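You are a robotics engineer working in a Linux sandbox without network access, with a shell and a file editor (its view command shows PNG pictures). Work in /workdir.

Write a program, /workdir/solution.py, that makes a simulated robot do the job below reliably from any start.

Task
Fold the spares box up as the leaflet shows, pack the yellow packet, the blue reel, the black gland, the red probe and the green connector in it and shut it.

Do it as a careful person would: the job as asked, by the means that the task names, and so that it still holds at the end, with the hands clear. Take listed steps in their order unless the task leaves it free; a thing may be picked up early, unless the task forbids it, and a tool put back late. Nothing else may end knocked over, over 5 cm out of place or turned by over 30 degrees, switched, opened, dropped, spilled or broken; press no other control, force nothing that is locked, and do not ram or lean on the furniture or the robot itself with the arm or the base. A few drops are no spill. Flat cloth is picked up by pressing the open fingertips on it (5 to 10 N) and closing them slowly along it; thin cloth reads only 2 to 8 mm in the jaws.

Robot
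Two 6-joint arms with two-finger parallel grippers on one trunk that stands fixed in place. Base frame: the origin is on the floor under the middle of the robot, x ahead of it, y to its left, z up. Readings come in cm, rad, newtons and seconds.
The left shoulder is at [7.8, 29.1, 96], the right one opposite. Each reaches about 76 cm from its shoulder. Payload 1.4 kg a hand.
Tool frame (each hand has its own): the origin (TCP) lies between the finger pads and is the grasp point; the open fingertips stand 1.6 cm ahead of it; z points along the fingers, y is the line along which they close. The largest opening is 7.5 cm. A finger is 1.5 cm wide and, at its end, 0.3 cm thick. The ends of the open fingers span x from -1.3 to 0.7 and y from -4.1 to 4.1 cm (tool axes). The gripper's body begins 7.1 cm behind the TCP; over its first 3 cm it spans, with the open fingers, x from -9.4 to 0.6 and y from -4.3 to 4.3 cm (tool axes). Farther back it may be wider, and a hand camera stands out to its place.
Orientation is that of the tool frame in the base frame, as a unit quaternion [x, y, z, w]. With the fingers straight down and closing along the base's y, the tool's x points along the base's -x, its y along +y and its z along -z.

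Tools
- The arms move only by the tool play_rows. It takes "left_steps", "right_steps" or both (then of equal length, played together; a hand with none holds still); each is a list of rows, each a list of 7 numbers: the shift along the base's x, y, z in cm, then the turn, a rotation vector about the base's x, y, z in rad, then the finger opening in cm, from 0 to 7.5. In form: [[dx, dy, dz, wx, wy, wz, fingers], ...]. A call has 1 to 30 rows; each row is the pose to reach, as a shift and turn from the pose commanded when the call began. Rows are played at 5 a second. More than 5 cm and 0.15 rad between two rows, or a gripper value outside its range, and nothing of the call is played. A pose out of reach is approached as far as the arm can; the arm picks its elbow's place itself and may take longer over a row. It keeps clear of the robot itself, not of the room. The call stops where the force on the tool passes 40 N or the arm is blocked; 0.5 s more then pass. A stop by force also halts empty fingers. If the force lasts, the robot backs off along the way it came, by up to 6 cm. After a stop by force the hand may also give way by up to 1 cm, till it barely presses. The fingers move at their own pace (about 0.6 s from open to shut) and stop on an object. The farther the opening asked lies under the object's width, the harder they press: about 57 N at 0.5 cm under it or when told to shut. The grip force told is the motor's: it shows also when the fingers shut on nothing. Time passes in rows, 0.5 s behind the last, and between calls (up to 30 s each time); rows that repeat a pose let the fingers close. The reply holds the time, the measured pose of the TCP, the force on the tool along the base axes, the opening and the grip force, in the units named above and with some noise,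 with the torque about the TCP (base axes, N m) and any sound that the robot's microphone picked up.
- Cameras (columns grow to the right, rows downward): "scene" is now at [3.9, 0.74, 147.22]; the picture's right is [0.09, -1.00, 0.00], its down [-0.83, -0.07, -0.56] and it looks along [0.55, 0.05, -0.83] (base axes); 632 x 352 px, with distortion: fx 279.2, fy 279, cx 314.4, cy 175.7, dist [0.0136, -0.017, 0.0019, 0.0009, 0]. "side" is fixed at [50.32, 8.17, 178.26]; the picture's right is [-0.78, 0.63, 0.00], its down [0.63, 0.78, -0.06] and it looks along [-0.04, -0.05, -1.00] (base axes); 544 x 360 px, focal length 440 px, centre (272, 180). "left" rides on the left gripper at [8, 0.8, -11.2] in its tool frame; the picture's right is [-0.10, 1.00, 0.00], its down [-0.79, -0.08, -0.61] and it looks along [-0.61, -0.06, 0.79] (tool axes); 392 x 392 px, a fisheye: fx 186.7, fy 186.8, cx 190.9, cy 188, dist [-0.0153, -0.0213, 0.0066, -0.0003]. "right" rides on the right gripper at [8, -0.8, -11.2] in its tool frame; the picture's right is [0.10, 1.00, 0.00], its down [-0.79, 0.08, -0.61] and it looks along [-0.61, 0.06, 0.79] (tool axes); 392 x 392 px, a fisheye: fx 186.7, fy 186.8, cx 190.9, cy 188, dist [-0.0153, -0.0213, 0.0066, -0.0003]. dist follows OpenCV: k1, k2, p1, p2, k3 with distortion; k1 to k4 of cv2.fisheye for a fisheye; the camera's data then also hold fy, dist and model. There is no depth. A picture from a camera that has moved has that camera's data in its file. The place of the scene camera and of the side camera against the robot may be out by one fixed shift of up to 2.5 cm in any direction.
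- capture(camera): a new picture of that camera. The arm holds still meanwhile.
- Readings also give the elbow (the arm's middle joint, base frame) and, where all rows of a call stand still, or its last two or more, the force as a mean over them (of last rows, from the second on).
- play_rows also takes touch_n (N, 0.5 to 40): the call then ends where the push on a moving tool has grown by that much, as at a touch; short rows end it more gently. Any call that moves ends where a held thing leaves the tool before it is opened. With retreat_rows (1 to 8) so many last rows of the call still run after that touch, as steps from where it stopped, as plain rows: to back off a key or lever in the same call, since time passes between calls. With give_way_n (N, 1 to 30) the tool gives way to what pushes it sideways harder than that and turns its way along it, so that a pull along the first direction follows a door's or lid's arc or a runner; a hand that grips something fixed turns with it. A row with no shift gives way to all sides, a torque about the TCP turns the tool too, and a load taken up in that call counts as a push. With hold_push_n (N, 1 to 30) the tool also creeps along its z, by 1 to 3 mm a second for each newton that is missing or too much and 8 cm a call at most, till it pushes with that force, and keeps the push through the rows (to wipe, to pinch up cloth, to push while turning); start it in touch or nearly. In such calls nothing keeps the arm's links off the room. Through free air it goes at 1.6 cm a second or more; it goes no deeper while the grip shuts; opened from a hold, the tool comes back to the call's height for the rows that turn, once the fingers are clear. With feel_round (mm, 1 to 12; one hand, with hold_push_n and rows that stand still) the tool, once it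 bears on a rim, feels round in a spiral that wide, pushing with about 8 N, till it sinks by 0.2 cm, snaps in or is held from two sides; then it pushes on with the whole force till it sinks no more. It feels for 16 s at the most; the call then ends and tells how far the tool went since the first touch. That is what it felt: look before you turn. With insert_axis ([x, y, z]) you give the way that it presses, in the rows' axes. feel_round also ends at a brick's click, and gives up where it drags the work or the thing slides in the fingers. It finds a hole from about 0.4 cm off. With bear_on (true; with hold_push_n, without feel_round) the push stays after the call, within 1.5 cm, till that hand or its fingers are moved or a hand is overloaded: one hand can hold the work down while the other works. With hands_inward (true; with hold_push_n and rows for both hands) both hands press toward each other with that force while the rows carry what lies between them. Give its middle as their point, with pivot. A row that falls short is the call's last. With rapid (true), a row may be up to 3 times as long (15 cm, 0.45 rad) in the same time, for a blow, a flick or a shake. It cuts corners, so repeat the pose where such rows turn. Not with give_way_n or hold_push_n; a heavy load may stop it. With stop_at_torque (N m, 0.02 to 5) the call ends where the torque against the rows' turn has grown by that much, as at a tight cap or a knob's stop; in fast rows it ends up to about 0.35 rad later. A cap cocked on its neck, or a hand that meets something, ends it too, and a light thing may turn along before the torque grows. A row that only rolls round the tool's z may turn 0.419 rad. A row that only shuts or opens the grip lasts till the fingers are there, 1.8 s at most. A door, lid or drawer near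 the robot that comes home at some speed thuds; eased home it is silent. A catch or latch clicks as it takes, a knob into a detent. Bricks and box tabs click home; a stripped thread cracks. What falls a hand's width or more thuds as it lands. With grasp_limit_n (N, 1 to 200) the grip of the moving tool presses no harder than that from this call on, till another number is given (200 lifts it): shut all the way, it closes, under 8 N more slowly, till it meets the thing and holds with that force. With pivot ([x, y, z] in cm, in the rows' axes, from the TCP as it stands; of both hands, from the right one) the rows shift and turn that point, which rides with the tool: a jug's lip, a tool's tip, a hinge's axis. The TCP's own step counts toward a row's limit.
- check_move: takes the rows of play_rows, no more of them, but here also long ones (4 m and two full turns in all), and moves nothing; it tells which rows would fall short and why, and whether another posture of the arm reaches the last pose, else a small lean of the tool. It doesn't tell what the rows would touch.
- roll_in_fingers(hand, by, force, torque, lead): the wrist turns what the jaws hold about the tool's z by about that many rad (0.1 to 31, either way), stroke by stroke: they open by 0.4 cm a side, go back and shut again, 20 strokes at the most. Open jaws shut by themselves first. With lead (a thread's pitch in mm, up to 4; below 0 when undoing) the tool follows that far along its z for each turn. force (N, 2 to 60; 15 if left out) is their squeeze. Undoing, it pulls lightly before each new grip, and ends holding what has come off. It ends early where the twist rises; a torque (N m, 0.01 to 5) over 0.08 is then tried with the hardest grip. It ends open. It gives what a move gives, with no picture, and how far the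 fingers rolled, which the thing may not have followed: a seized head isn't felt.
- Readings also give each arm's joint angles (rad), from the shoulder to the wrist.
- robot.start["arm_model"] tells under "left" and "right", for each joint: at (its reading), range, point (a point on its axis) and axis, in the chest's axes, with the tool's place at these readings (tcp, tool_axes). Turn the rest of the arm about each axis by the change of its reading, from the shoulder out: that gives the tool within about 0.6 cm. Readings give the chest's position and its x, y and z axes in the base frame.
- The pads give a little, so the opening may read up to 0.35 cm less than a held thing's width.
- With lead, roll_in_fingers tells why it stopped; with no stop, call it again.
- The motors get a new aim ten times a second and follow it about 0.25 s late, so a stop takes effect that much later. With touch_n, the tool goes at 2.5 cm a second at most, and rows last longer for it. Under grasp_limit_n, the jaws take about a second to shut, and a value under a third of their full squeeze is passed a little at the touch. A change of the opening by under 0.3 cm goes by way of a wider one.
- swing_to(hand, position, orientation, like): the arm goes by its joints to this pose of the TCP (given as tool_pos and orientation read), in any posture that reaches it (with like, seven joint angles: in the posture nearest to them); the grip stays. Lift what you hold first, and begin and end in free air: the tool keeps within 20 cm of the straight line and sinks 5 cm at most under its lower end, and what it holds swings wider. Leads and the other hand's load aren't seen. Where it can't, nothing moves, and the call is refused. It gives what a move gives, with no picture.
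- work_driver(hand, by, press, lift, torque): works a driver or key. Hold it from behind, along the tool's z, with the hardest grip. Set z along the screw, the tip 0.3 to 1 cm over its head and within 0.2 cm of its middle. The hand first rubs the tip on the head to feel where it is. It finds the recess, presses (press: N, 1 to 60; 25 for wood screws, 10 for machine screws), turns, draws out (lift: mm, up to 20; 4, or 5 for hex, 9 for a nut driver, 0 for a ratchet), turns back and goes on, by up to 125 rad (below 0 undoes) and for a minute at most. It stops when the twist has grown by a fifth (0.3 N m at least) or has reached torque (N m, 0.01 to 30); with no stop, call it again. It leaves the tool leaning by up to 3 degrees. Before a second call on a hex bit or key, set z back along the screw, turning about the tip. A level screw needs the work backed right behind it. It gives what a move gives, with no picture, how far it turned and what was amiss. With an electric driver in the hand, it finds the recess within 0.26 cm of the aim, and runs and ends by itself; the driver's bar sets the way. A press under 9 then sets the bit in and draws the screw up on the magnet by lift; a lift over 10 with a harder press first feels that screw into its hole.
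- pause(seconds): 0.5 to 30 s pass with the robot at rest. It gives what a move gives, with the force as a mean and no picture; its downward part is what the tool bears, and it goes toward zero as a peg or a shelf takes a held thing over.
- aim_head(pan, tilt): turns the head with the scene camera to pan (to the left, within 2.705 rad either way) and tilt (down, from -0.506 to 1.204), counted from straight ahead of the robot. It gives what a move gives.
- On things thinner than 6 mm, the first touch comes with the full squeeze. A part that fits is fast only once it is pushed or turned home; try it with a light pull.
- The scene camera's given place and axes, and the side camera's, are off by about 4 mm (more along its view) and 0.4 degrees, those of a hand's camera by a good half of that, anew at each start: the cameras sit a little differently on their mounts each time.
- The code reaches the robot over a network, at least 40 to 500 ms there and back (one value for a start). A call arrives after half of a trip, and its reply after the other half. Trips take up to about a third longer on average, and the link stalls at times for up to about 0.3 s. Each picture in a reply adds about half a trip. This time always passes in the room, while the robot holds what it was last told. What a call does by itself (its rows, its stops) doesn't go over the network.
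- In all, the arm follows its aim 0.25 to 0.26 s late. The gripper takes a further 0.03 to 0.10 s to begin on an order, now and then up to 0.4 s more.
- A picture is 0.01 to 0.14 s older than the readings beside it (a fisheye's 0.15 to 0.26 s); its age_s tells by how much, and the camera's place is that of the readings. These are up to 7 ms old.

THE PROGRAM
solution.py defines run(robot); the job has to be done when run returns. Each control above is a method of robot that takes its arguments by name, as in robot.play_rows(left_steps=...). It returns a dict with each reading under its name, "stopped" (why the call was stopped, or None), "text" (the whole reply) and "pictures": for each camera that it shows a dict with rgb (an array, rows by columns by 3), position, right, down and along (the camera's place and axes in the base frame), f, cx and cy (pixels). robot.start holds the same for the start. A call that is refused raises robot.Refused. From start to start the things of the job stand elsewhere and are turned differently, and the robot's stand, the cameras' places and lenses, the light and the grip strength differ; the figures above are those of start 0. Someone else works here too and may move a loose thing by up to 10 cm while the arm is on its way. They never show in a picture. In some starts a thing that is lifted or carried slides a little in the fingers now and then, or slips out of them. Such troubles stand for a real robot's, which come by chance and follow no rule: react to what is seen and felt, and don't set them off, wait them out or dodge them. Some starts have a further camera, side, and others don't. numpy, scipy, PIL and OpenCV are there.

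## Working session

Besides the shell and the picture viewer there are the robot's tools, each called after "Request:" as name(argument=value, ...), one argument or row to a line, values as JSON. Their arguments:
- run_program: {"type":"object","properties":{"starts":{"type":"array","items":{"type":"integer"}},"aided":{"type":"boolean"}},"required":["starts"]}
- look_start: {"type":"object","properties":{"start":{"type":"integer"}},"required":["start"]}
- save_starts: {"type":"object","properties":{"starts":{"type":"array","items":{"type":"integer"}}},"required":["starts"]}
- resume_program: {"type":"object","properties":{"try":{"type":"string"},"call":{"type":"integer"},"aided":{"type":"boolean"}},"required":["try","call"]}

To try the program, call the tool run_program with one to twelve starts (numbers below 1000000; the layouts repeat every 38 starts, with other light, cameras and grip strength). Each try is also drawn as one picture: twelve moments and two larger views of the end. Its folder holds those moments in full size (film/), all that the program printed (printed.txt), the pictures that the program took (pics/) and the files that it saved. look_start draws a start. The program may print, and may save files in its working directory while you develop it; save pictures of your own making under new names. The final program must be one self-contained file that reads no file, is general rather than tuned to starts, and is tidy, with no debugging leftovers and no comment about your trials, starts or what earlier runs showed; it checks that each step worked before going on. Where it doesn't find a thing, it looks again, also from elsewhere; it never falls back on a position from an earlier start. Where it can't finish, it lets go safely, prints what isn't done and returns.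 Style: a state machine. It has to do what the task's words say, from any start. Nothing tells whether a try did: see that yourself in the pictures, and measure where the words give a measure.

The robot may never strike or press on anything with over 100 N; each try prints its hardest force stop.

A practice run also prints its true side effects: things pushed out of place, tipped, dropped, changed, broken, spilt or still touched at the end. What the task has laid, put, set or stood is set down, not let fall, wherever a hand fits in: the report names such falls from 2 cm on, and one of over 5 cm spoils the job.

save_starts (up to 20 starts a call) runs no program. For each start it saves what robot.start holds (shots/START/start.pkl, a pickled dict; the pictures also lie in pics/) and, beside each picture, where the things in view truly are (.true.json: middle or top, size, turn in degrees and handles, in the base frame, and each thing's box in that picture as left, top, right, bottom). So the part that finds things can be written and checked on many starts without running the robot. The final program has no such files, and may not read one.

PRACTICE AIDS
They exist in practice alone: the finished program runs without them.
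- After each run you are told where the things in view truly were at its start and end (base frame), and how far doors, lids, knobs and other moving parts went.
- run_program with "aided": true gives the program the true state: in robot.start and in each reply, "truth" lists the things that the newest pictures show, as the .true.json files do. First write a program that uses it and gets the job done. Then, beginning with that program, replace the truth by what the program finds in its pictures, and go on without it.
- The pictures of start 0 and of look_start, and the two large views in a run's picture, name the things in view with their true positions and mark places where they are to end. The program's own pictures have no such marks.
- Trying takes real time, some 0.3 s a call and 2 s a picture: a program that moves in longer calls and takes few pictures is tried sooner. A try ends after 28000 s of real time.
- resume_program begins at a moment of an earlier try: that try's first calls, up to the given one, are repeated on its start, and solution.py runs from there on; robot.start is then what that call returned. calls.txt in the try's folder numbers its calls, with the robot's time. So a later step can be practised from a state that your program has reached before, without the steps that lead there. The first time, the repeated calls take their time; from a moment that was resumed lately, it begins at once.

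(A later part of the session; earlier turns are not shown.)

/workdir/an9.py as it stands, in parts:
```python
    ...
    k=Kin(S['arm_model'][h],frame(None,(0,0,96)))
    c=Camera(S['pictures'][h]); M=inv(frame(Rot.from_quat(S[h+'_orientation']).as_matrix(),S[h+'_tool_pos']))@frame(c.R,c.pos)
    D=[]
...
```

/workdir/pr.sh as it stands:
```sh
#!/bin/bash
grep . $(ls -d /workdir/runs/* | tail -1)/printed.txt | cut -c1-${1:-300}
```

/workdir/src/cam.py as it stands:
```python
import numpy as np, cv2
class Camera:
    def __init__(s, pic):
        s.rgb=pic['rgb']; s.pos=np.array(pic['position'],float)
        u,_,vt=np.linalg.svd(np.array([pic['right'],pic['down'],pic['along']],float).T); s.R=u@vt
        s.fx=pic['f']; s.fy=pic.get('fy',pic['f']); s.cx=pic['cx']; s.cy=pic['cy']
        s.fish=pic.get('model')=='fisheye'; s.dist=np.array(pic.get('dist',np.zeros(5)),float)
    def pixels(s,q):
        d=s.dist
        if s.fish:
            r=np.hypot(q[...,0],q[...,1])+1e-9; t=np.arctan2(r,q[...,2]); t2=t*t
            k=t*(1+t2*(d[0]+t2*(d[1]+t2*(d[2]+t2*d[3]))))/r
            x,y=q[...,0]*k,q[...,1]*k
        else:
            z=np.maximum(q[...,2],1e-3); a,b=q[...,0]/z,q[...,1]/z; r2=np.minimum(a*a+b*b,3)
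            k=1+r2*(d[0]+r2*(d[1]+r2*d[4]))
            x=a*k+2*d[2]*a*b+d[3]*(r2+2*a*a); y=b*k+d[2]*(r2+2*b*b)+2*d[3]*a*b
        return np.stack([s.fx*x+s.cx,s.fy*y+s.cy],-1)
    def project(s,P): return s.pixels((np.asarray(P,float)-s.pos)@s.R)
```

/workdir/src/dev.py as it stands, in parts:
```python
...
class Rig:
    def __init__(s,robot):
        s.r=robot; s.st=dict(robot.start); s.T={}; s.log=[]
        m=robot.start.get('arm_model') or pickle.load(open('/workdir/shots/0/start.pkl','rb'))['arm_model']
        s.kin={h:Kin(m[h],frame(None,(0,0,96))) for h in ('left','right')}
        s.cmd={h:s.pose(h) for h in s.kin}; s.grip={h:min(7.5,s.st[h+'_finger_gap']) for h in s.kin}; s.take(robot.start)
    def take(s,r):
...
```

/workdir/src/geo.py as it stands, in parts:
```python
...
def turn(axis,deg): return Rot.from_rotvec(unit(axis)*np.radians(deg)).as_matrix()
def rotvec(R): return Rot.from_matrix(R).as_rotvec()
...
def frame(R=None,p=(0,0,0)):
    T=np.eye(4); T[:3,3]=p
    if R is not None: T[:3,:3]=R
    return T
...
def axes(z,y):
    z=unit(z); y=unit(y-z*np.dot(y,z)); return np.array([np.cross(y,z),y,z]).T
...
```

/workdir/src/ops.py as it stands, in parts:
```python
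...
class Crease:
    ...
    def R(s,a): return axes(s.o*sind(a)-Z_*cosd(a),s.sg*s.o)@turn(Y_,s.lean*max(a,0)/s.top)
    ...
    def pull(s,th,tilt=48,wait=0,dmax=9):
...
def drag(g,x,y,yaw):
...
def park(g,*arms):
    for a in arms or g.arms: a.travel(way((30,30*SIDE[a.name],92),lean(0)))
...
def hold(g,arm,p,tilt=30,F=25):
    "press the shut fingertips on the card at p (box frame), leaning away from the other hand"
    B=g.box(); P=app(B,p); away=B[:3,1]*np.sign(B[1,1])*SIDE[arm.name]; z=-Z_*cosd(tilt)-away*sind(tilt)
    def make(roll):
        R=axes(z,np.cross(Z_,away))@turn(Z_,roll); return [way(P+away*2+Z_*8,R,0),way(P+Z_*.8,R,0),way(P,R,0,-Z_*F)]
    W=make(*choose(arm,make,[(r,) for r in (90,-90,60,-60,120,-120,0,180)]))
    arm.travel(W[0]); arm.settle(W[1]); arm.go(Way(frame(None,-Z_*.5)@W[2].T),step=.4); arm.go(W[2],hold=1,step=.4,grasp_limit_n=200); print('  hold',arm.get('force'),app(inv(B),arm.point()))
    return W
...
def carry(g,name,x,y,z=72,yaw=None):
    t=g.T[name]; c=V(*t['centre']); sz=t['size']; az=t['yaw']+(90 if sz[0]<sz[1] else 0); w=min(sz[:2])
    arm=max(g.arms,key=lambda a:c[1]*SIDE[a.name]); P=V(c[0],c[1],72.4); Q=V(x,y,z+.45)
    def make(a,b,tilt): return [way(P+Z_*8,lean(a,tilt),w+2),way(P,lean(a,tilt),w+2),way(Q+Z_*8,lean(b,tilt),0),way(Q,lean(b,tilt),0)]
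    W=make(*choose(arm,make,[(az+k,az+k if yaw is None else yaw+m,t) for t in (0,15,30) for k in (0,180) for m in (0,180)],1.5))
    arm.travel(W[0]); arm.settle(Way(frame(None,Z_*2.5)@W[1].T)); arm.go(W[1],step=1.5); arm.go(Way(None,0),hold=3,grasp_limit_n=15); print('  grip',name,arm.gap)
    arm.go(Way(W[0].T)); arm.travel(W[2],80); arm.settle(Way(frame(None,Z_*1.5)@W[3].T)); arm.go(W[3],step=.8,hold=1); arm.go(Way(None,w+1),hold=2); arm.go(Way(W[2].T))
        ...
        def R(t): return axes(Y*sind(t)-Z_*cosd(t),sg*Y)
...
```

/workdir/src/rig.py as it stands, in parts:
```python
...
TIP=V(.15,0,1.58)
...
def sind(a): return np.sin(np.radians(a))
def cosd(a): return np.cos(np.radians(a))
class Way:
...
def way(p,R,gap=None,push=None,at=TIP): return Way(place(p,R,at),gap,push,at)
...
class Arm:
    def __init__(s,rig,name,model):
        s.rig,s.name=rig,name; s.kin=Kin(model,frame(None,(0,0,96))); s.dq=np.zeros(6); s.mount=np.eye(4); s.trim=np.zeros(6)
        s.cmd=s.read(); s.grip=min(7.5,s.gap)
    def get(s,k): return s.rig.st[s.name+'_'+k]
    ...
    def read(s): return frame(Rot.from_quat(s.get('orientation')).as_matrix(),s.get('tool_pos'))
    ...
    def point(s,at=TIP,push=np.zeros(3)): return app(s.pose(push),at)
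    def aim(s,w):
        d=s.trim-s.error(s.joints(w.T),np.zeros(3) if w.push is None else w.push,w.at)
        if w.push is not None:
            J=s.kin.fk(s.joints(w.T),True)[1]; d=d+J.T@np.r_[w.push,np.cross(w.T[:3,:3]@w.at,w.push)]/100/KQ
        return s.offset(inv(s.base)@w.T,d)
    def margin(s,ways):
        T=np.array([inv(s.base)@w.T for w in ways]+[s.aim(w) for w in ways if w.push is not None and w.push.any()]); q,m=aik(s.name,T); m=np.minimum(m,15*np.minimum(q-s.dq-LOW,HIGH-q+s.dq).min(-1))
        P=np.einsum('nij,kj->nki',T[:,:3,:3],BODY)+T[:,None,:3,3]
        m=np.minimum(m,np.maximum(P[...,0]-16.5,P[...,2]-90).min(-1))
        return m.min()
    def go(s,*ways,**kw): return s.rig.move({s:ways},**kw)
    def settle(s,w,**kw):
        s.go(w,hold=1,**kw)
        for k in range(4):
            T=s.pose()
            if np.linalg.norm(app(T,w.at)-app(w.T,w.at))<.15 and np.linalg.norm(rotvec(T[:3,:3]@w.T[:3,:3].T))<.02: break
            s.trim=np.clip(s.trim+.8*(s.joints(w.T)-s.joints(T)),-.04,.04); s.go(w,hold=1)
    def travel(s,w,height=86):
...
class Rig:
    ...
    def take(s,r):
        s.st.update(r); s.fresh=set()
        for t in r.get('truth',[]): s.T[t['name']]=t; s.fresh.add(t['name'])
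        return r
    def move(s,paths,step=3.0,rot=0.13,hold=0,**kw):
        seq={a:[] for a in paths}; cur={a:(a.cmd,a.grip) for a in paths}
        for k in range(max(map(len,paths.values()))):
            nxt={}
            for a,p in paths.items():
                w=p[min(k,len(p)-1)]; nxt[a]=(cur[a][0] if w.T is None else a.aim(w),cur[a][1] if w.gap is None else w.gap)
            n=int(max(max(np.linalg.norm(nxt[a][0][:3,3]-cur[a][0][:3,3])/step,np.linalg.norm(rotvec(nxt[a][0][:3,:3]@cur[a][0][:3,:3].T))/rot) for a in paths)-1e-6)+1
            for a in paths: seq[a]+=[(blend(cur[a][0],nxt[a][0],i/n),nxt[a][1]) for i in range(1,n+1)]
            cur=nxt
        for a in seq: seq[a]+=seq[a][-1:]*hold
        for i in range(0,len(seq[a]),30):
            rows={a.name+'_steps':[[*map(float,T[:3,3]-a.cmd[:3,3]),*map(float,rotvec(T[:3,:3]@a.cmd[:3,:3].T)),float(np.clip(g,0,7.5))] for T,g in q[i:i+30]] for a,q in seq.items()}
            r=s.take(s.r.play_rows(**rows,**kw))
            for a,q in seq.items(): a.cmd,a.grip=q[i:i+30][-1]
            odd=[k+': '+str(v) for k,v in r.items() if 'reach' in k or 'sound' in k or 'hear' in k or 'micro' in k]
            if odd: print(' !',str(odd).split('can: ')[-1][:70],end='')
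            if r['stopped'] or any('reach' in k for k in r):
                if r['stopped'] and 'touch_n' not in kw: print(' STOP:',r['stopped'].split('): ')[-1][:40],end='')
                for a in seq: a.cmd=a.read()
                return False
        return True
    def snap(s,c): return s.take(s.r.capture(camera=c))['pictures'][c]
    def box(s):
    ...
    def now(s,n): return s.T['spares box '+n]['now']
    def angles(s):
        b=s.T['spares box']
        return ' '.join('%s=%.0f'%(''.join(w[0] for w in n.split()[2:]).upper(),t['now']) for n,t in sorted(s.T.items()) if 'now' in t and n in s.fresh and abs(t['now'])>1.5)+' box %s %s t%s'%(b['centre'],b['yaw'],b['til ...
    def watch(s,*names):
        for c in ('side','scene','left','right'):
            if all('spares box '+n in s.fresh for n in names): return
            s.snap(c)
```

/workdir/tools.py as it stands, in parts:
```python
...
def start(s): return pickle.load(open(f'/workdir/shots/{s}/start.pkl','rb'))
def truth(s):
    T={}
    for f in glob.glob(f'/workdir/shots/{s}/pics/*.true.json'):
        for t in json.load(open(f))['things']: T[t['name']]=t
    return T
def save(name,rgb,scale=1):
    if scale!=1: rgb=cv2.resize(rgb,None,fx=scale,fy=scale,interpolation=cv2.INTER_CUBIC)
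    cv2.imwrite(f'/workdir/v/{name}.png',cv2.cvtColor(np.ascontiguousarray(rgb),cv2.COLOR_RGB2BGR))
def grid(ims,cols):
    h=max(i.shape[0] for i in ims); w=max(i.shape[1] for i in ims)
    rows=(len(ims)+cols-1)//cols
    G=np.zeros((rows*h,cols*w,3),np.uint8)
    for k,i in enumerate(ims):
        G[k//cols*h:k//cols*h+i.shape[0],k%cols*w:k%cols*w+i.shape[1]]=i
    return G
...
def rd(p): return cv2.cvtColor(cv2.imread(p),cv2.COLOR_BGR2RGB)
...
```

View /workdir/v/a.png

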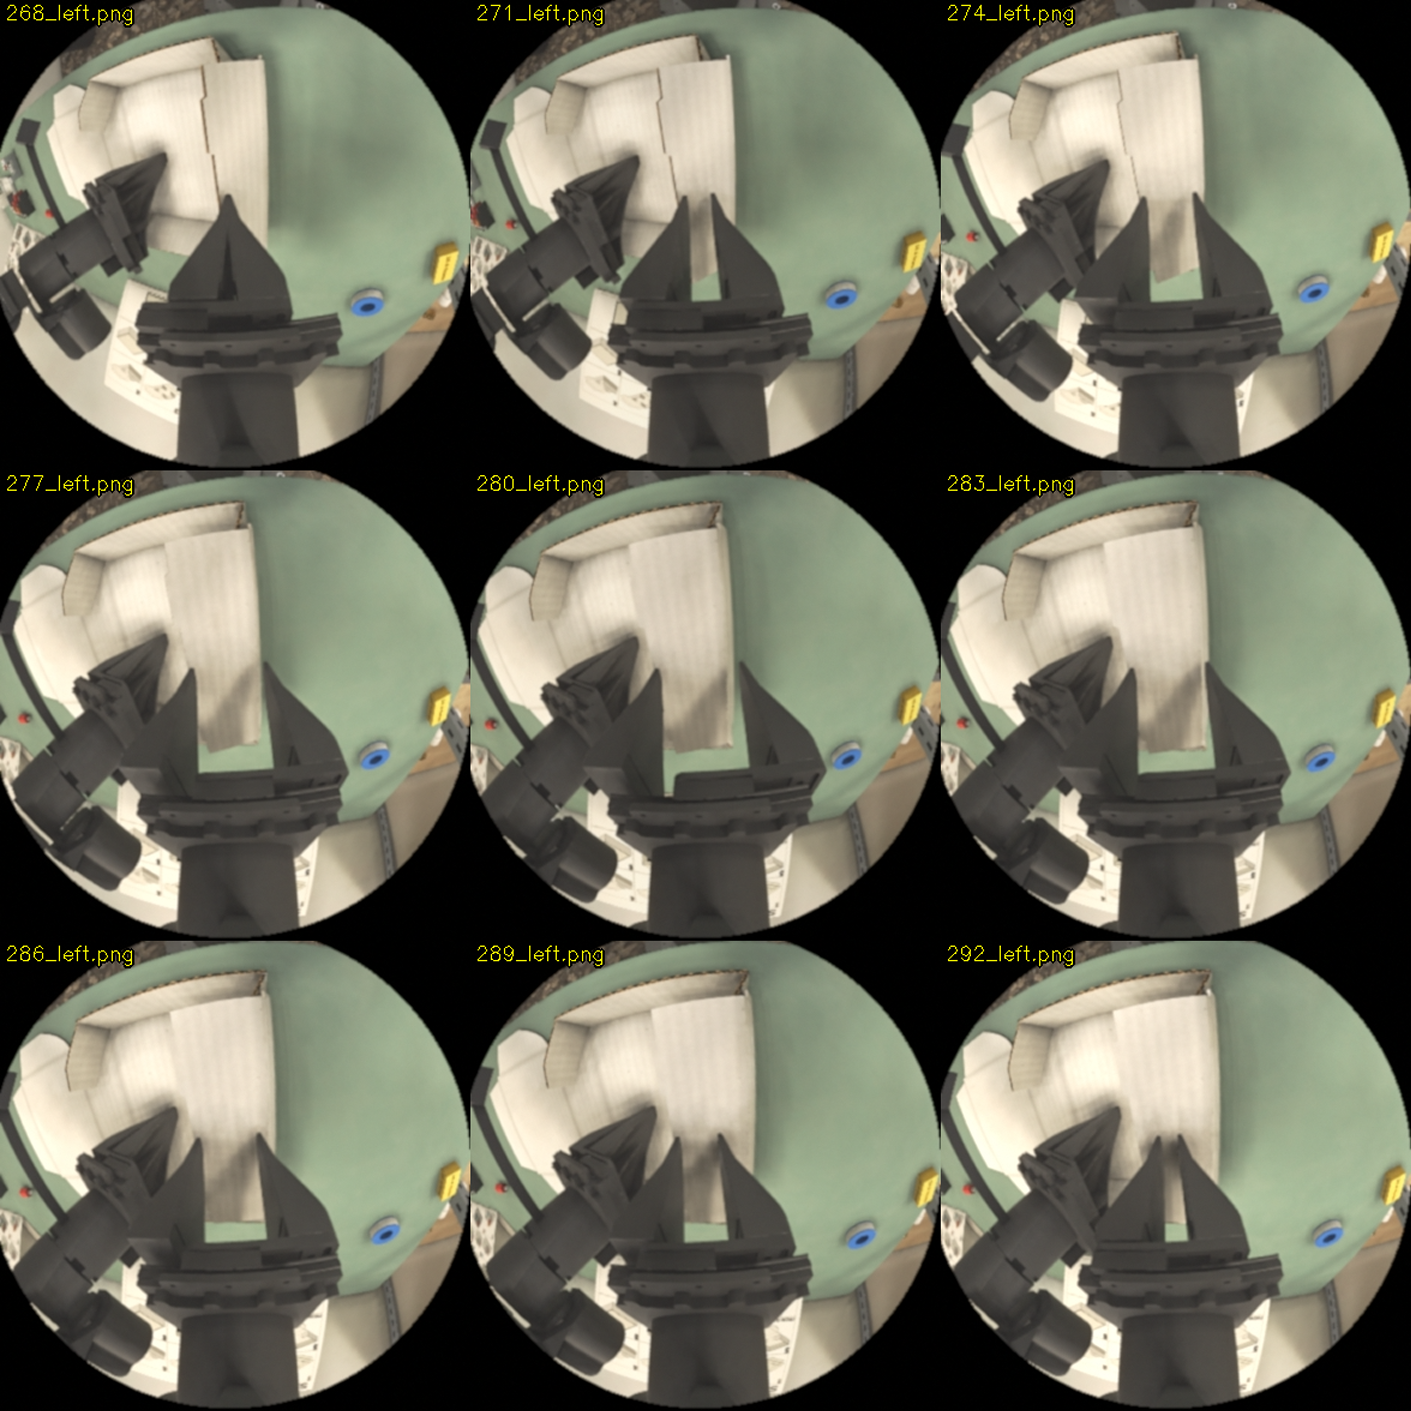

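View /workdir/v/s0leaf.png

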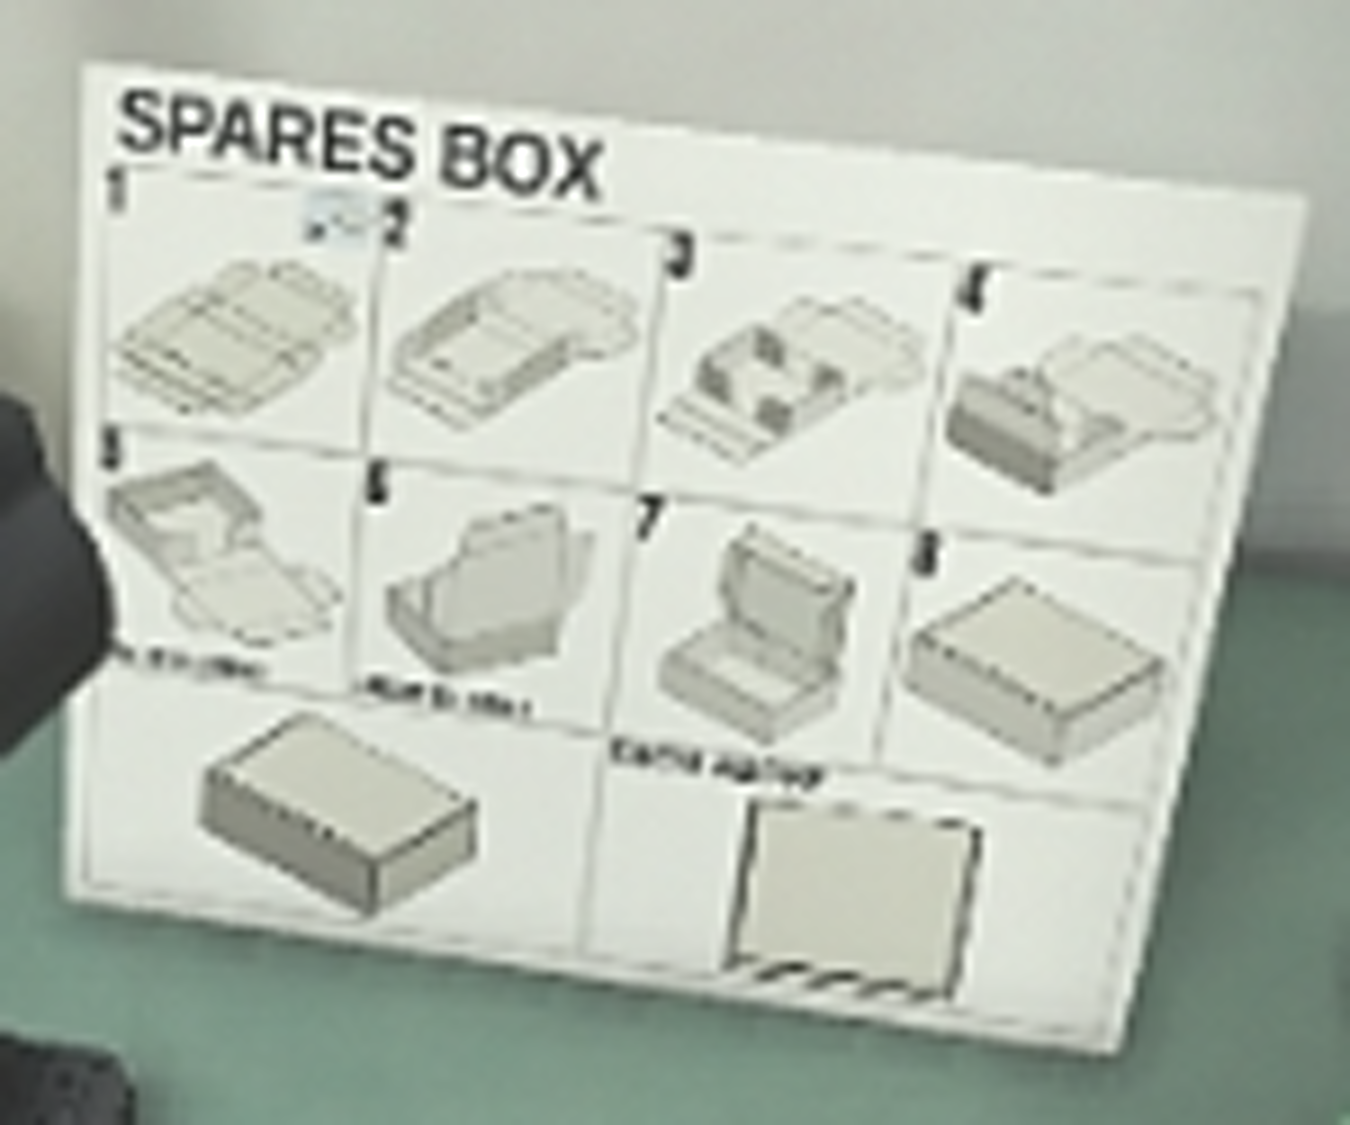

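```bash
cd /workdir
cat > src/ops2.py <<'E'
from ops import *
S_=np.arange(0,7.1,.2)
FINGERS=np.array([[x,sg*np.interp(s,(0,1.58,3.58,7.1),(.3,.7,1.3,2.3)),1.58-s] for s in S_ for sg in (1,-1) for x in (.7,np.interp(s,(0,1.58,4.1,5.8,7.1),(-.4,-2,-4,-6,-9.5)))])-TIP
def contact(H,o,w,L,th,R,M,gap=0,bite=1.2,floor=72.4):
    "way in which the shut fingers bear on a panel folded by th"
    rad=o*cosd(th)+w*sind(th); N=w*cosd(th)-o*sind(th); P=FINGERS@R.T; a,b=P@rad,P@N
    for e in np.arange(bite,-1,-.1):
        on=a<=e
        if not on.any(): break
        k=np.argmax(np.where(on,b,-9)); n=b[k]+.14; p=H+rad*(L-e)-N*n
        if (k<4 or np.linalg.norm(P[k])<bite+.3) and p[2]>=floor: break
    F=N*M/(L-e+a[k])*100
    if k>=4:
        slope=np.degrees(np.arctan2(n,max(e,.01))); F=F-rad*np.linalg.norm(F)*np.tan(np.radians(np.clip(slope-30,0,40)))
    return way(p,R,0,F)
def free(arm,ways):
    rows=[]
    for w in ways:
        T=arm.aim(w); rows.append([*map(float,T[:3,3]-arm.cmd[:3,3]),*map(float,rotvec(T[:3,:3]@arm.cmd[:3,:3].T)),0.])
    r=arm.rig.r.check_move(**{arm.name+'_steps':rows}); bad=[str(v) for k,v in r.items() if 'short' in k]
    if bad: print('   check',bad[0][-90:])
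    return not bad
def pick(arm,make,options,cap=1.5):
    ranked=sorted(options,key=lambda o:-min(cap,arm.margin(make(*o))))
    for o in ranked[:8]:
        W=make(*o); arm.travel(W[0])
        if free(arm,W[1::2]): break
    print(' <%s %.1f>'%(o,arm.margin(W)),end=''); return o
def over(g,arm,name,hinge,out,L,M,top=176,wait=2,log=1,u=(0,)):
    g.watch(name); B=g.box(); th0=g.now(name); o=B[:3,:3]@V(*out,0); ax=np.cross(Z_,o); ax*=np.sign(ax[1])*SIDE[arm.name]
    def make(tilt,away,roll,du):
        H=app(B,V(*hinge,.14))+ax*du; z=-Z_-o*np.tan(np.radians(tilt))-ax*np.tan(np.radians(away)); R=axes(z,np.cross(o,Z_))@turn(Z_,roll)
        law=lambda t:M*min(1,(t-th0+5)/25)*(.6+.4*t/130)
        W=[contact(H,o,Z_,L,t,R,law(t)) for t in np.linspace(th0,top,13)]; s=frame(None,o*1.5)@W[0].T
        return [Way(frame(None,Z_*8)@s,0),Way(s)]+W+[Way(frame(None,Z_*.4)@contact(H,o,Z_,L,t,R,0).T) for t in (150,125,100,85)]+[Way(frame(None,Z_*5)@contact(H,o,Z_,L,85,R,0).T)]
    W=make(*pick(arm,make,[(t,a,r,du) for t in (30,20) for du in u for a in (18,8) for r in (0,30,-30,60,-60,90,-90)]))
    arm.settle(Way(frame(None,Z_*.7)@W[1].T)); arm.go(W[1])
    for k in range(2,15,2):
        arm.go(*W[max(2,k-1):k+1],step=1,hold=1)
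        if log:
            g.snap('side'); g.watch(name); F=arm.get('force'); e=arm.point(TIP,-F*0+W[k].push)-app(W[k].T,TIP)
            print('\n   %.0f/%.0f F %.1f %.1f ff %.1f %.1f err %.1f %.1f %.1f'%(g.now(name),th0+(top-th0)*(k-2)/12,F@o,F[2],-W[k].push@o,-W[k].push[2],e@o,e@ax,e[2]),g.T['spares box']['centre'],g.T['spares box']['yaw'],end='')
    g.take(g.r.pause(seconds=wait)); arm.trim=np.zeros(6); arm.go(*W[15:],step=1.5,hold=1); g.snap('side'); print('\n',name,g.angles())
def first(g,arms,name,hinge,out,L,along=(0,)):
    c=Crease(g,arms,name,hinge,out,L,along,48); c.arm.travel(c.W(0,7,0,7,-1.5))
    for k in range(4):
        g.watch(name); th=g.now(name)
        if th>15: return
        c.pull(th,48,0,.8)
E
cat > solution.py <<'E'
import sys; sys.path.insert(0,'/workdir/src')
from ops2 import *
def run(robot):
    g=Rig(robot,33); park(g)
    carry(g,'yellow packet',50,36); park(g); g.snap('side'); drag(g,38,6,187); park(g); g.snap('side')
    first(g,[g.left],'inner wall',(0,-12.93),(0,-1),4.92)
    for n,sx in (('left',-1),('right',1)):
        first(g,[g.left],n+' side',(9.15*sx,0),(sx,0),5.1,(0,-2,2,-4,4))
    park(g); g.snap('side')
    W=hold(g,g.left,V(0,-4,.28),25)
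    for n,sx in (('left',-1),('right',1)):
        over(g,g.right,n+' side',(9.15*sx,3),(sx,0),5.1,.3)
    g.left.go(W[1],W[0]); park(g)
    g.snap('side'); print(g.angles()); print('\n'*3000)
E
```

```text
(no output)
```

Request:
run_program(
  starts=[33],
  aided=true,
)

```text
start 33: the program crashed; ended at 272 s after 175 calls; force stops 0; side effects: spares box is still touched; picture: runs/045_start33/film.png
truly, at the start (base frame, cm): spares box middle [39.9, 2.1, 72.1], turned -176.0 degrees; yellow packet middle [37.2, 27.1, 73.0], turned 24.0 degrees; spares box inside top [39.9, 1.9, 72.3], turned -176.0 degrees; blue reel middle [60.2, 26.9, 72.9], turned -42.0 degrees; black gland middle [33.8, 36.4, 73.1], turned 178.0 degrees; red probe middle [52.7, -43.5, 73.0], turned 3.0 degrees; green connector middle [60.2, -18.3, 73.0], turned -63.0 degrees; surge arrester socket middle [37.0, -58.5, 74.3], turned -83.0 degrees; black plug-in fuse middle [35.0, -66.0, 73.1], turned -86.0 degrees; black fuse holder middle [50.0, -60.5, 75.1], turned -94.0 degrees; red fuse holder middle [50.0, -66.5, 75.1], turned -85.0 degrees; red plug-in fuse middle [35.0, -72.0, 73.1], turned -98.0 degrees; spares box right front ear middle [27.5, 11.0, 72.1], turned to -0.0 degrees (shut 90.0, open 0.0); spares box inner wall middle [38.8, 17.5, 72.1], turned to -0.0 degrees (shut 90.0, open 0.0); spares box wall top middle [39.0, 14.7, 72.1], turned to -0.0 degrees (shut 90.0, open 0.0); spares box front wall middle [39.2, 11.8, 72.1], turned to -0.0 degrees (shut 90.0, open 0.0)
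truly, at the end (base frame, cm): spares box middle [37.5, 4.8, 72.1], turned -170.0 degrees; yellow packet middle [50.0, 36.0, 73.0], turned 25.0 degrees; spares box inside top [37.6, 4.6, 72.3], turned -170.0 degrees; blue reel middle [60.2, 26.9, 72.9], turned -42.0 degrees; black gland middle [33.8, 36.4, 73.1], turned 178.0 degrees; red probe middle [52.7, -43.5, 73.0], turned 3.0 degrees; green connector middle [60.2, -18.3, 73.0], turned -63.0 degrees; spares box front wall middle [35.8, 14.3, 72.2], turned to 0.2 degrees (shut 90.0, open 0.0); spares box wall top middle [35.3, 17.2, 72.2], turned to 0.1 degrees (shut 90.0, open 0.0); spares box left back ear middle [50.8, -2.7, 72.2], turned to 0.4 degrees (shut 90.0, open 0.0); spares box inner wall middle [34.8, 19.7, 73.3], turned to 25.5 degrees (shut 90.0, open 0.0); spares box right side middle [26.3, 2.7, 73.3], turned to 27.8 degrees (shut 90.0, open 0.0); spares box left side middle [49.1, 6.9, 72.2], turned to 0.1 degrees (shut 90.0, open 0.0); spares box right front ear middle [24.6, 12.3, 73.3], turned to 0.1 degrees (shut 90.0, open 0.0); spares box left front ear middle [47.3, 16.5, 72.2], turned to 0.3 degrees (shut 90.0, open 0.0); spares box back wall middle [39.3, -4.8, 72.2], turned to 0.0 degrees (shut 90.0, open 0.0)
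truly, parts that move: spares box right front ear turns from 90 (shut) to 0 (open) degrees: -0 at the start, -0 to 0.2 on the way, 0.1 at the end; spares box inner wall turns from 90 (shut) to 0 (open) degrees: -0 at the start, -0 to 58.6 on the way, 25.5 at the end; spares box wall top turns from 90 (shut) to 0 (open) degrees: -0 at the start, -0.7 to 10.9 on the way, 0.1 at the end; spares box front wall turns from 90 (shut) to 0 (open) degrees: -0 at the start, -0.2 to 0.2 on the way, 0.2 at the end; spares box right lid wing turns from 90 (shut) to 0 (open) degrees: 0 at the start, 0 to 0.2 on the way, 0.2 at the end; spares box lid flap turns from 90 (shut) to 0 (open) degrees: 0 at the start, 0 to 0.2 on the way, 0.2 at the end; spares box lid turns from 90 (shut) to 0 (open) degrees: 0 at the start, -0.2 to 0.1 on the way, -0.1 at the end; spares box right back ear turns from 90 (shut) to 0 (open) degrees: 0 at the start, 0 to 0.1 on the way, 0.1 at the end
short by 20.5 cm and 1.03 rad; no clear posture reaches the last pose from here)
 ! row 2 (row 2: joint 6 at its end (1 is at the shoulder); short by 0.2    check from here; it does with the tool turned by [0.192, -0.14, -0.122] rad about the base axes)
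 ! row 2 (row 2: joint 6 at its end (1 is at the shoulder); short by 0.2    check oulder); short by 18.9 cm and 1.169 rad; no clear posture reaches the last pose from here)
 ! row 3 (row 3: joint 6 at its end (1 is at the shoulder); short by 0.2    check rom here; it does with the tool turned by [0.087, -0.227, -0.105] rad about the base axes)
 ! row 2 (row 2: joint 6 at its end (1 is at the shoulder); short by 0.1    check rom here; it does with the tool turned by [0.192, -0.157, -0.087] rad about the base axes)
 ! row 2 (row 2: joint 6 at its end (1 is at the shoulder); short by 0.1    check oulder); short by 24.7 cm and 2.548 rad; no clear posture reaches the last pose from here)
 ! row 1 (row 1: joint 4, 6 at its end (1 is at the shoulder); short by 0   check from here; it does with the tool turned by [0.14, -0.192, -0.105] rad about the base axes)
 ! row 1 (row 1: joint 4, 6 at its end (1 is at the shoulder); short by 0   check oulder); short by 24.2 cm and 2.496 rad; no clear posture reaches the last pose from here)
 <(20, 8, 0, 0) -12.0> ! row 2 (row 2: joint 6 at its end (1 is at the shoulder); short by 0.6  ! row 2 (row 2: joint 6 at its end (1 is at the shoulder); short by 1.2  ! row 2 (row 2: joint 6 at its end (1 is at the shoulder); short by 1.3  ! row 1 (row 1: joint 6 at its end (1 is at the shoulder); short by 0.7  ! row 1 (row 1: joint 6 at its end (1 is at the shoulder); short by 0.7  ! row 1 (row 1: joint 6 at its end (1 is at the shoulder); short by 0.7  ! row 1 (row 1: joint 6 at its end (1 is at the shoulder); short by 0.6 Traceback (most recent call last):
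  File "<frozen runpy>", line 203, in _run_module_as_main
  File "<frozen runpy>", line 88, in _run_code
  File "solution.py", line 12, in run
    over(g,g.right,n+' side',(9.15*sx,3),(sx,0),5.1,.3)
    ~~~~^^^^^^^^^^^^^^^^^^^^^^^^^^^^^^^^^^^^^^^^^^^^^^^
  File "/workdir/src/ops2.py", line 41, in over
    g.snap('side'); g.watch(name); F=arm.get('force'); e=arm.point(TIP,-F*0+W[k].push)-app(W[k].T,TIP)
                                                                       ^^
TypeError: bad operand type for unary -: 'list'
```

```bash
cd /workdir; ./pr.sh 250
```

```text
 <(24.0, 24.0, 0) 4.7>  grip yellow packet 3.36
 <(0,) 10.9> <(0,) 9.9>drag  box [38.5, 5.0, 72.2] -174.0 t0
inner wall left (0, 1, -10, np.float64(3.879071853536616))
 touch(-0.83 0.23 a-3 g6.44 f0)>0 grip(-0.73 0.28 a-2 g5.90 f5)>0 sweep(-0.70 0.26 a3 g5.44 f5)>3 STOP: the held thing left the tool; the comman up(0.64 0.82 a38 g3.93 f0)>4 [57] rest 4 IW=4 box [38.5, 5.2, 72.2] -174.0 t0
 touch(-0.79 0.29 a-3 g6.48 f0)>4 grip(-0.72 0.24 a-2 g6.24 f5)>4 sweep(-0.17 0.22 a4 g5.06 f12)>7 up(-0.11 0.55 a48 g4.50 f6)>40 [58] rest 15 IW=15 box [38.6, 5.1, 72.2] -174.0 t0
 touch(-0.82 0.25 a-2 g6.43 f0)>15 grip(-0.64 0.16 a-2 g5.31 f10)>15 up(-0.29 0.53 a47 g4.28 f7)>59 [70] rest 26 IW=26 box [38.7, 4.8, 72.2] -174.0 t0
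left side left (4, 1, 0, np.float64(2.3969615312101737))
 touch(0.58 0.88 a-3 g6.55 f0)>0 grip(2.19 -0.20 a-2 g4.77 f3)>-0 sweep(1.88 -0.20 a3 g4.68 f0)>0 up(0.55 0.03 a45 g3.69 f0)>0 [51] rest 0 IW=26 box [38.2, 4.7, 72.2] -173.0 t0
 touch(0.45 0.76 a-3 g6.66 f0)>0 grip(1.93 -0.16 a-3 g4.65 f3)>-0 sweep(1.82 -0.11 a3 g4.78 f0)>0 up(0.66 0.13 a45 g3.69 f0)>0 [51] rest 0 IW=26 box [37.7, 4.7, 72.1] -171.0 t0
 touch(0.40 0.76 a-3 g6.60 f0)>0 grip(1.84 -0.13 a-3 g4.81 f3)>0 sweep(1.87 -0.09 a4 g4.74 f0)>0 up(0.64 0.12 a44 g3.75 f0)>0 [51] rest 0 IW=26 box [37.3, 4.7, 72.2] -170.0 t0
 touch(0.41 0.75 a-3 g6.59 f0)>0 grip(1.71 -0.10 a-2 g4.94 f1)>0 sweep(1.62 -0.09 a3 g4.68 f0)>0 up(0.59 0.15 a45 g3.65 f0)>-0 [51] rest 0 IW=26 box [36.9, 4.7, 72.2] -169.0 t0
right side left (2, -1, -10, np.float64(1.805912611913552))
 touch(-1.14 0.39 a-4 g6.65 f0)>0 grip(-1.04 0.17 a-3 g5.88 f6)>0 sweep(-1.01 0.14 a4 g5.85 f5)>8 up(-0.52 0.25 a47 g3.79 f0)>13 [59] rest 13 IW=26 RS=13 box [37.2, 4.7, 72.1] -169.0 t0
 touch(-1.12 0.41 a-2 g6.63 f0)>13 grip(-0.87 0.03 a-1 g5.63 f9)>13 up(-0.53 0.19 a48 g4.54 f8)>62 [69] rest 28 IW=26 RS=28 box [37.5, 4.7, 72.1] -170.0 t0
 <(90,) 14.2>  hold [-0.9, -0.8, 22.7] [ 0.09 -4.26 -0.27]
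 ! row 21 (row 21: joint 6 at its end (1 is at the shoulder); short by 0.   check houlder); short by 20.5 cm and 1.03 rad; no clear posture reaches the last pose from here)
 ! row 2 (row 2: joint 6 at its end (1 is at the shoulder); short by 0.2    check from here; it does with the tool turned by [0.192, -0.14, -0.122] rad about the base axes)
 ! row 2 (row 2: joint 6 at its end (1 is at the shoulder); short by 0.2    check oulder); short by 18.9 cm and 1.169 rad; no clear posture reaches the last pose from here)
 ! row 3 (row 3: joint 6 at its end (1 is at the shoulder); short by 0.2    check rom here; it does with the tool turned by [0.087, -0.227, -0.105] rad about the base axes)
 ! row 2 (row 2: joint 6 at its end (1 is at the shoulder); short by 0.1    check rom here; it does with the tool turned by [0.192, -0.157, -0.087] rad about the base axes)
 ! row 2 (row 2: joint 6 at its end (1 is at the shoulder); short by 0.1    check oulder); short by 24.7 cm and 2.548 rad; no clear posture reaches the last pose from here)
 ! row 1 (row 1: joint 4, 6 at its end (1 is at the shoulder); short by 0   check from here; it does with the tool turned by [0.14, -0.192, -0.105] rad about the base axes)
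 ! row 1 (row 1: joint 4, 6 at its end (1 is at the shoulder); short by 0   check oulder); short by 24.2 cm and 2.496 rad; no clear posture reaches the last pose from here)
 <(20, 8, 0, 0) -12.0> ! row 2 (row 2: joint 6 at its end (1 is at the shoulder); short by 0.6  ! row 2 (row 2: joint 6 at its end (1 is at the shoulder); short by 1.2  ! row 2 (row 2: joint 6 at its end (1 is at the shoulder); short by 1.3  ! row 1 
  File "<frozen runpy>", line 203, in _run_module_as_main
  File "<frozen runpy>", line 88, in _run_code
  File "solution.py", line 12, in run
    over(g,g.right,n+' side',(9.15*sx,3),(sx,0),5.1,.3)
    ~~~~^^^^^^^^^^^^^^^^^^^^^^^^^^^^^^^^^^^^^^^^^^^^^^^
  File "/workdir/src/ops2.py", line 41, in over
    g.snap('side'); g.watch(name); F=arm.get('force'); e=arm.point(TIP,-F*0+W[k].push)-app(W[k].T,TIP)
                                                                       ^^
TypeError: bad operand type for unary -: 'list'
```

```bash
cd /workdir; ls runs/045_start33/pics/*.png runs/045_start33/film | xargs -n1 basename | tr '\n' ' '; grep -A1 "^left side" runs/044_start33/printed.txt | cut -c1-250; python -c "
from tools import *
fs=sorted(glob.glob('runs/045_start33/film/*.png'))
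print([rd(f).shape for f in fs][:2])
save('a',grid([rd(f) for f in fs[4:8]],2),1)
"
```

```text
000_left.png 000_right.png 000_scene.png 000_side.png 020_side.png 035_side.png 176_side.png 208_side.png film: 00_0s.png 01_19s.png 02_36s.png 03_54s.png 04_72s.png 05_90s.png 06_114s.png 07_138s.png 08_164s.png 09_196s.png 10_234s.png 11_272s.png left side left (4, 1, 0, np.float64(2.4939315576556567))
 touch(-0.68 0.33 a-3 g6.64 f0)>0 grip(-0.17 0.19 a-2 g6.08 f5)>0 sweep(-0.21 0.18 a3 g5.52 f5)>6 up(-0.17 0.43 a47 g3.70 f0)>8 [56] rest 8 IW=29 LS=8 box [38.8, 5.1, 72.2] -175.0 t0
[(400, 640, 3), (400, 640, 3)]
```

View /workdir/v/a.png

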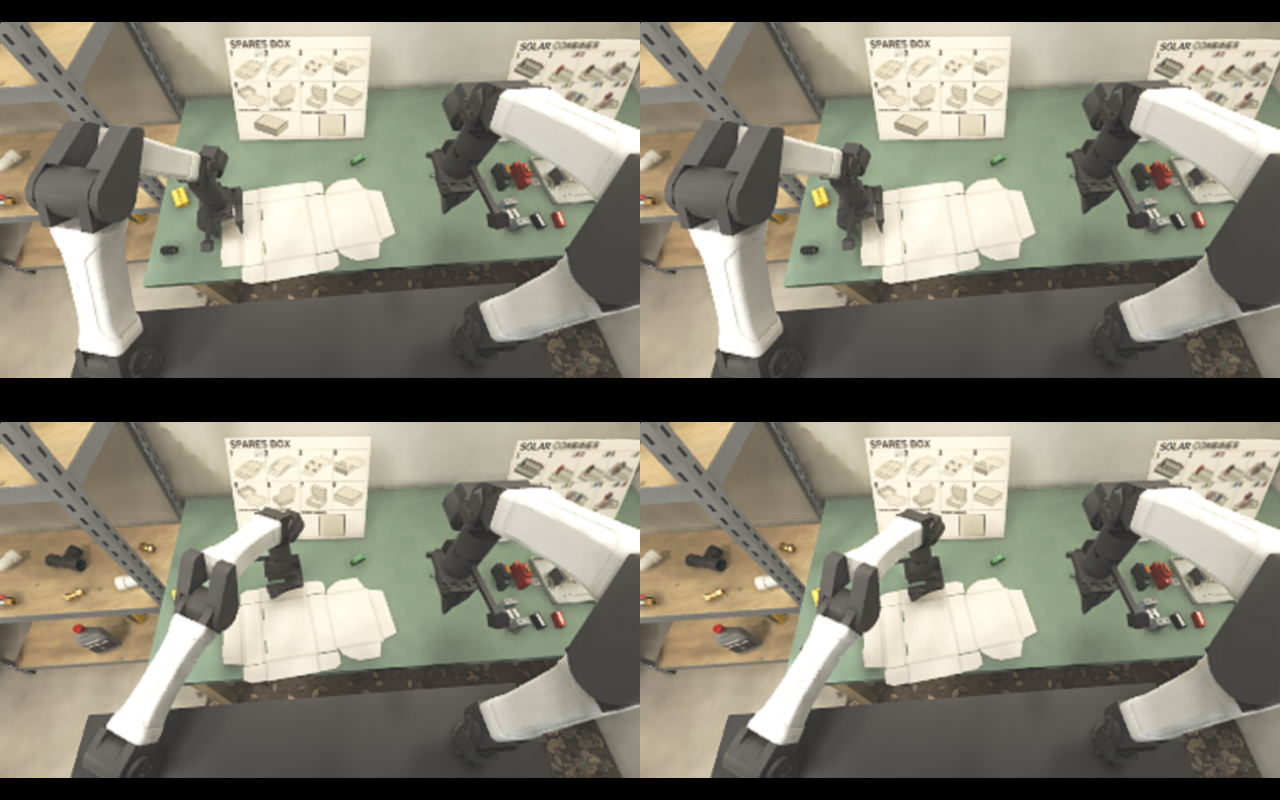

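```bash
cd /workdir
python - <<'E'
import re
s=open('src/rig.py').read()
s=s.replace("s.cmd=s.read(); s.grip=min(7.5,s.gap)","s.cmd=s.read(); s.grip=min(7.5,s.gap); s.lost=rig.st['clock']>0")
s=s.replace("for a in seq: a.cmd=a.read()\n","for a in seq: a.cmd=a.read(); a.lost=True\n")
s=s.replace("""    def settle(s,w,**kw):
""","""    def sync(s):
        if s.lost and s.point()[2]>74:
            T=s.read(); s.rig.take(s.rig.r.swing_to(hand=s.name,position=[float(v) for v in T[:3,3]],orientation=[float(v) for v in Rot.from_matrix(T[:3,:3]).as_quat()],like=s.get('joint angles')))
            print(' sync',T[:3,3]-s.read()[:3,3],end=''); s.cmd=T; s.lost=False
    def settle(s,w,**kw):
        s.sync()
""")
s=s.replace("""        s.trim=np.zeros(6)
        def raised""","""        s.trim=np.zeros(6); s.sync()
        def raised""")
open('src/rig.py','w').write(s)
s=open('src/ops2.py').read()
s=s.replace("(0,30,-30,60,-60,90,-90)","(0,180,30,-30,150,-150,60,-60,120,-120,90,-90)").replace("-F*0+W[k].push","W[k].push")
s=s.replace("        W=make(*o); arm.travel(W[0])\n","        W=make(*o); assert arm.margin(W)>0; arm.travel(W[0])\n")
open('src/ops2.py','w').write(s)
E
cat > fake.py <<'E'
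import sys,pickle,json,glob,runpy,copy; sys.path.insert(0,'/workdir/src')
from geo import *
import tools
class Fake:
    class Refused(Exception): pass
    def __init__(s,n=33,box=(38,5,187),now={}):
        s.start=tools.start(n); s.st={k:v for k,v in s.start.items() if k!='pictures'}; T=tools.truth(n)
        for k in ['left side','right side','front wall','wall top','inner wall','back wall','lid','lid flap']+[a+' '+b for a in ('left','right') for b in ('front ear','back ear','lid wing')]:
            T['spares box '+k]=dict(name='spares box '+k,now=now.get(k,20),pivot=[0,0,0],centre=[0,0,0])
        T['spares box'].update(centre=[box[0],box[1],72.1],yaw=box[2]); s.st['truth']=list(T.values()); s.start['truth']=s.st['truth']; s.calls=0; s.time=0
    def reply(s,**k): s.calls+=1; return dict(s.st,stopped=None,text='',**k)
    def play_rows(s,**kw):
        for h in ('left','right'):
            rows=kw.get(h+'_steps')
            if rows:
                a=np.array([[0]*7]+rows); assert len(rows)<=30 and np.linalg.norm(np.diff(a[:,:3],axis=0),axis=1).max()<5.01
                r=rows[-1]; s.st[h+'_tool_pos']=list(np.array(s.st[h+'_tool_pos'])+r[:3]); s.st[h+'_finger_gap']=r[6]
                s.st[h+'_orientation']=list((Rot.from_rotvec(r[3:6])*Rot.from_quat(s.st[h+'_orientation'])).as_quat()); n=len(rows)
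        s.time+=n/5+.7; return s.reply()
    def capture(s,camera): return s.reply(pictures={camera:s.start['pictures'].get(camera)})
    def check_move(s,**k): return s.reply()
    def pause(s,seconds): s.time+=seconds; return s.reply()
    def swing_to(s,hand,position,orientation,like=None): s.st[hand+'_tool_pos']=position; s.st[hand+'_orientation']=orientation; return s.reply()
    def aim_head(s,**k): return s.reply()
if __name__=='__main__':
    f=Fake(33,*[eval(a) for a in sys.argv[1:]]); runpy.run_path('solution.py')['run'](f); print(f.calls,f.time)
E
python fake.py | grep -v '^$' | grep -v "^   [0-9]" | cut -c1-200
```

```text
 <(24.0, 24.0, 0) 4.7>  grip yellow packet 0.0
 <(0,) 12.2> <(0,) 9.9>drag BW=20 FW=20 IW=20 LBE=20 LFE=20 LLW=20 LS=20 L=20 LF=20 RBE=20 RFE=20 RLW=20 RS=20 WT=20 box [38, 5, 72.1] 187 t0
inner wall left (0, 1, -10, np.float64(3.7737936878774847))
left side left (2, 1, 0, np.float64(2.094138773825435))
right side left (-2, -1, -10, np.float64(2.002105339373557))
 <(90,) 15.1>  hold [-0.4, 0.6, 1.2] [  2.99 -10.37  -5.52]Traceback (most recent call last):
  File "/workdir/fake.py", line 26, in <module>
    f=Fake(33,*[eval(a) for a in sys.argv[1:]]); runpy.run_path('solution.py')['run'](f); print(f.calls,f.time)
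                                                 ~~~~~~~~~~~~~~~~~~~~~~~~~~~~~~~~~~~~^^^
  File "solution.py", line 12, in run
    over(g,g.right,n+' side',(9.15*sx,3),(sx,0),5.1,.3)
    ~~~~^^^^^^^^^^^^^^^^^^^^^^^^^^^^^^^^^^^^^^^^^^^^^^^
  File "/workdir/src/ops2.py", line 36, in over
    W=make(*pick(arm,make,[(t,a,r,du) for t in (30,20) for du in u for a in (18,8) for r in (0,180,30,-30,150,-150,60,-60,120,-120,90,-90)]))
            ~~~~^^^^^^^^^^^^^^^^^^^^^^^^^^^^^^^^^^^^^^^^^^^^^^^^^^^^^^^^^^^^^^^^^^^^^^^^^^^^^^^^^^^^^^^^^^^^^^^^^^^^^^^^^^^^^^^^^^^^^^^^^^^^
  File "/workdir/src/ops2.py", line 26, in pick
    W=make(*o); assert arm.margin(W)>0; arm.travel(W[0])
                       ^^^^^^^^^^^^^^^
AssertionError
```

```bash
cd /workdir; cat > an12.py <<'E'
import sys; sys.path.insert(0,'src')
from ops2 import *
from fake import Fake
g=Rig(Fake(),33)
def best(arm,B,hinge,out,L,M,away):
    o=B[:3,:3]@V(*out,0); ax=np.cross(Z_,o); ax*=np.sign(ax[1])*SIDE[arm.name]; H=app(B,V(*hinge,.14))
    for tilt in (30,20,10,0,-10,-20):
        ok=[]
        for roll in (0,180,30,-30,150,-150,90,-90):
            z=-Z_-o*np.tan(np.radians(tilt))-ax*np.tan(np.radians(away)); R=axes(z,np.cross(o,Z_))@turn(Z_,roll)
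            W=[contact(H,o,Z_,L,t,R,M*min(1,(t-15)/25)) for t in (20,60,100,176)]; W.append(Way(frame(None,o*1.5+Z_*5)@W[0].T))
            if arm.margin(W)>1: ok.append(roll)
        if ok: return '%3d %-14s'%(tilt,','.join(map(str,ok[:3])))
    return '  - '+' '*14
for cx,cy,yaw in [(36,0,180),(40,0,180),(45,0,180),(40,6,190),(45,6,190),(45,10,205),(40,-4,170),(45,-4,170)]:
    B=frame(turn(Z_,yaw),(cx,cy,72))
    print((cx,cy,yaw),'L far',best(g.left,B,(-9.15,-3),(-1,0),5.1,.3,15),'L near',best(g.left,B,(9.15,-3),(1,0),5.1,.3,15),'R far',best(g.right,B,(-9.15,3),(-1,0),5.1,.3,15),'R near',best(g.right,B,(9.15,3),(1,0),5.1,.3,15),'wing far',best(g.right,B,(-8.68,21.5),(-1,0),4.27,.25,5),'near',best(g.right,B,(8.68,21.5),(1,0),4.27,.25,5))
E
python an12.py
```

```text
(36, 0, 180) L far   0 -90            L near   -                R far -10 180,150,-150   R near   -                wing far  10 90,-90         near   -               
(40, 0, 180) L far -20 180,150,-150   L near   0 0,90           R far -20 180,-150,90    R near   0 0,30,-90       wing far   0 90,-90         near  10 0,90,-90      
(45, 0, 180) L far   -                L near  30 30,90          R far -20 -90            R near  30 -30,-90        wing far -10 -90            near  30 0,30,-30      
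(40, 6, 190) L far   0 150,-90        L near   0 90             R far   -                R near  10 0,30           wing far -20 -150,90,-90    near  30 30,90,-90     
(45, 6, 190) L far -20 180,150,-150   L near  30 30,90          R far   -                R near  30 0,30,-30       wing far   -                near  30 0,30,-30      
(45, 10, 205) L far   0 150,-90        L near  30 30,90          R far   -                R near  30 0,30,-30       wing far   -                near  30 0,30,-30      
(40, -4, 170) L far -20 90             L near   0 0,-30,90       R far   0 90             R near   0 0,-90          wing far  10 -150,90,-90    near   -               
(45, -4, 170) L far   -                L near  30 0,30,-30       R far -20 -150,90        R near  30 -30,-90        wing far   0 90,-90         near  20 -90           
```

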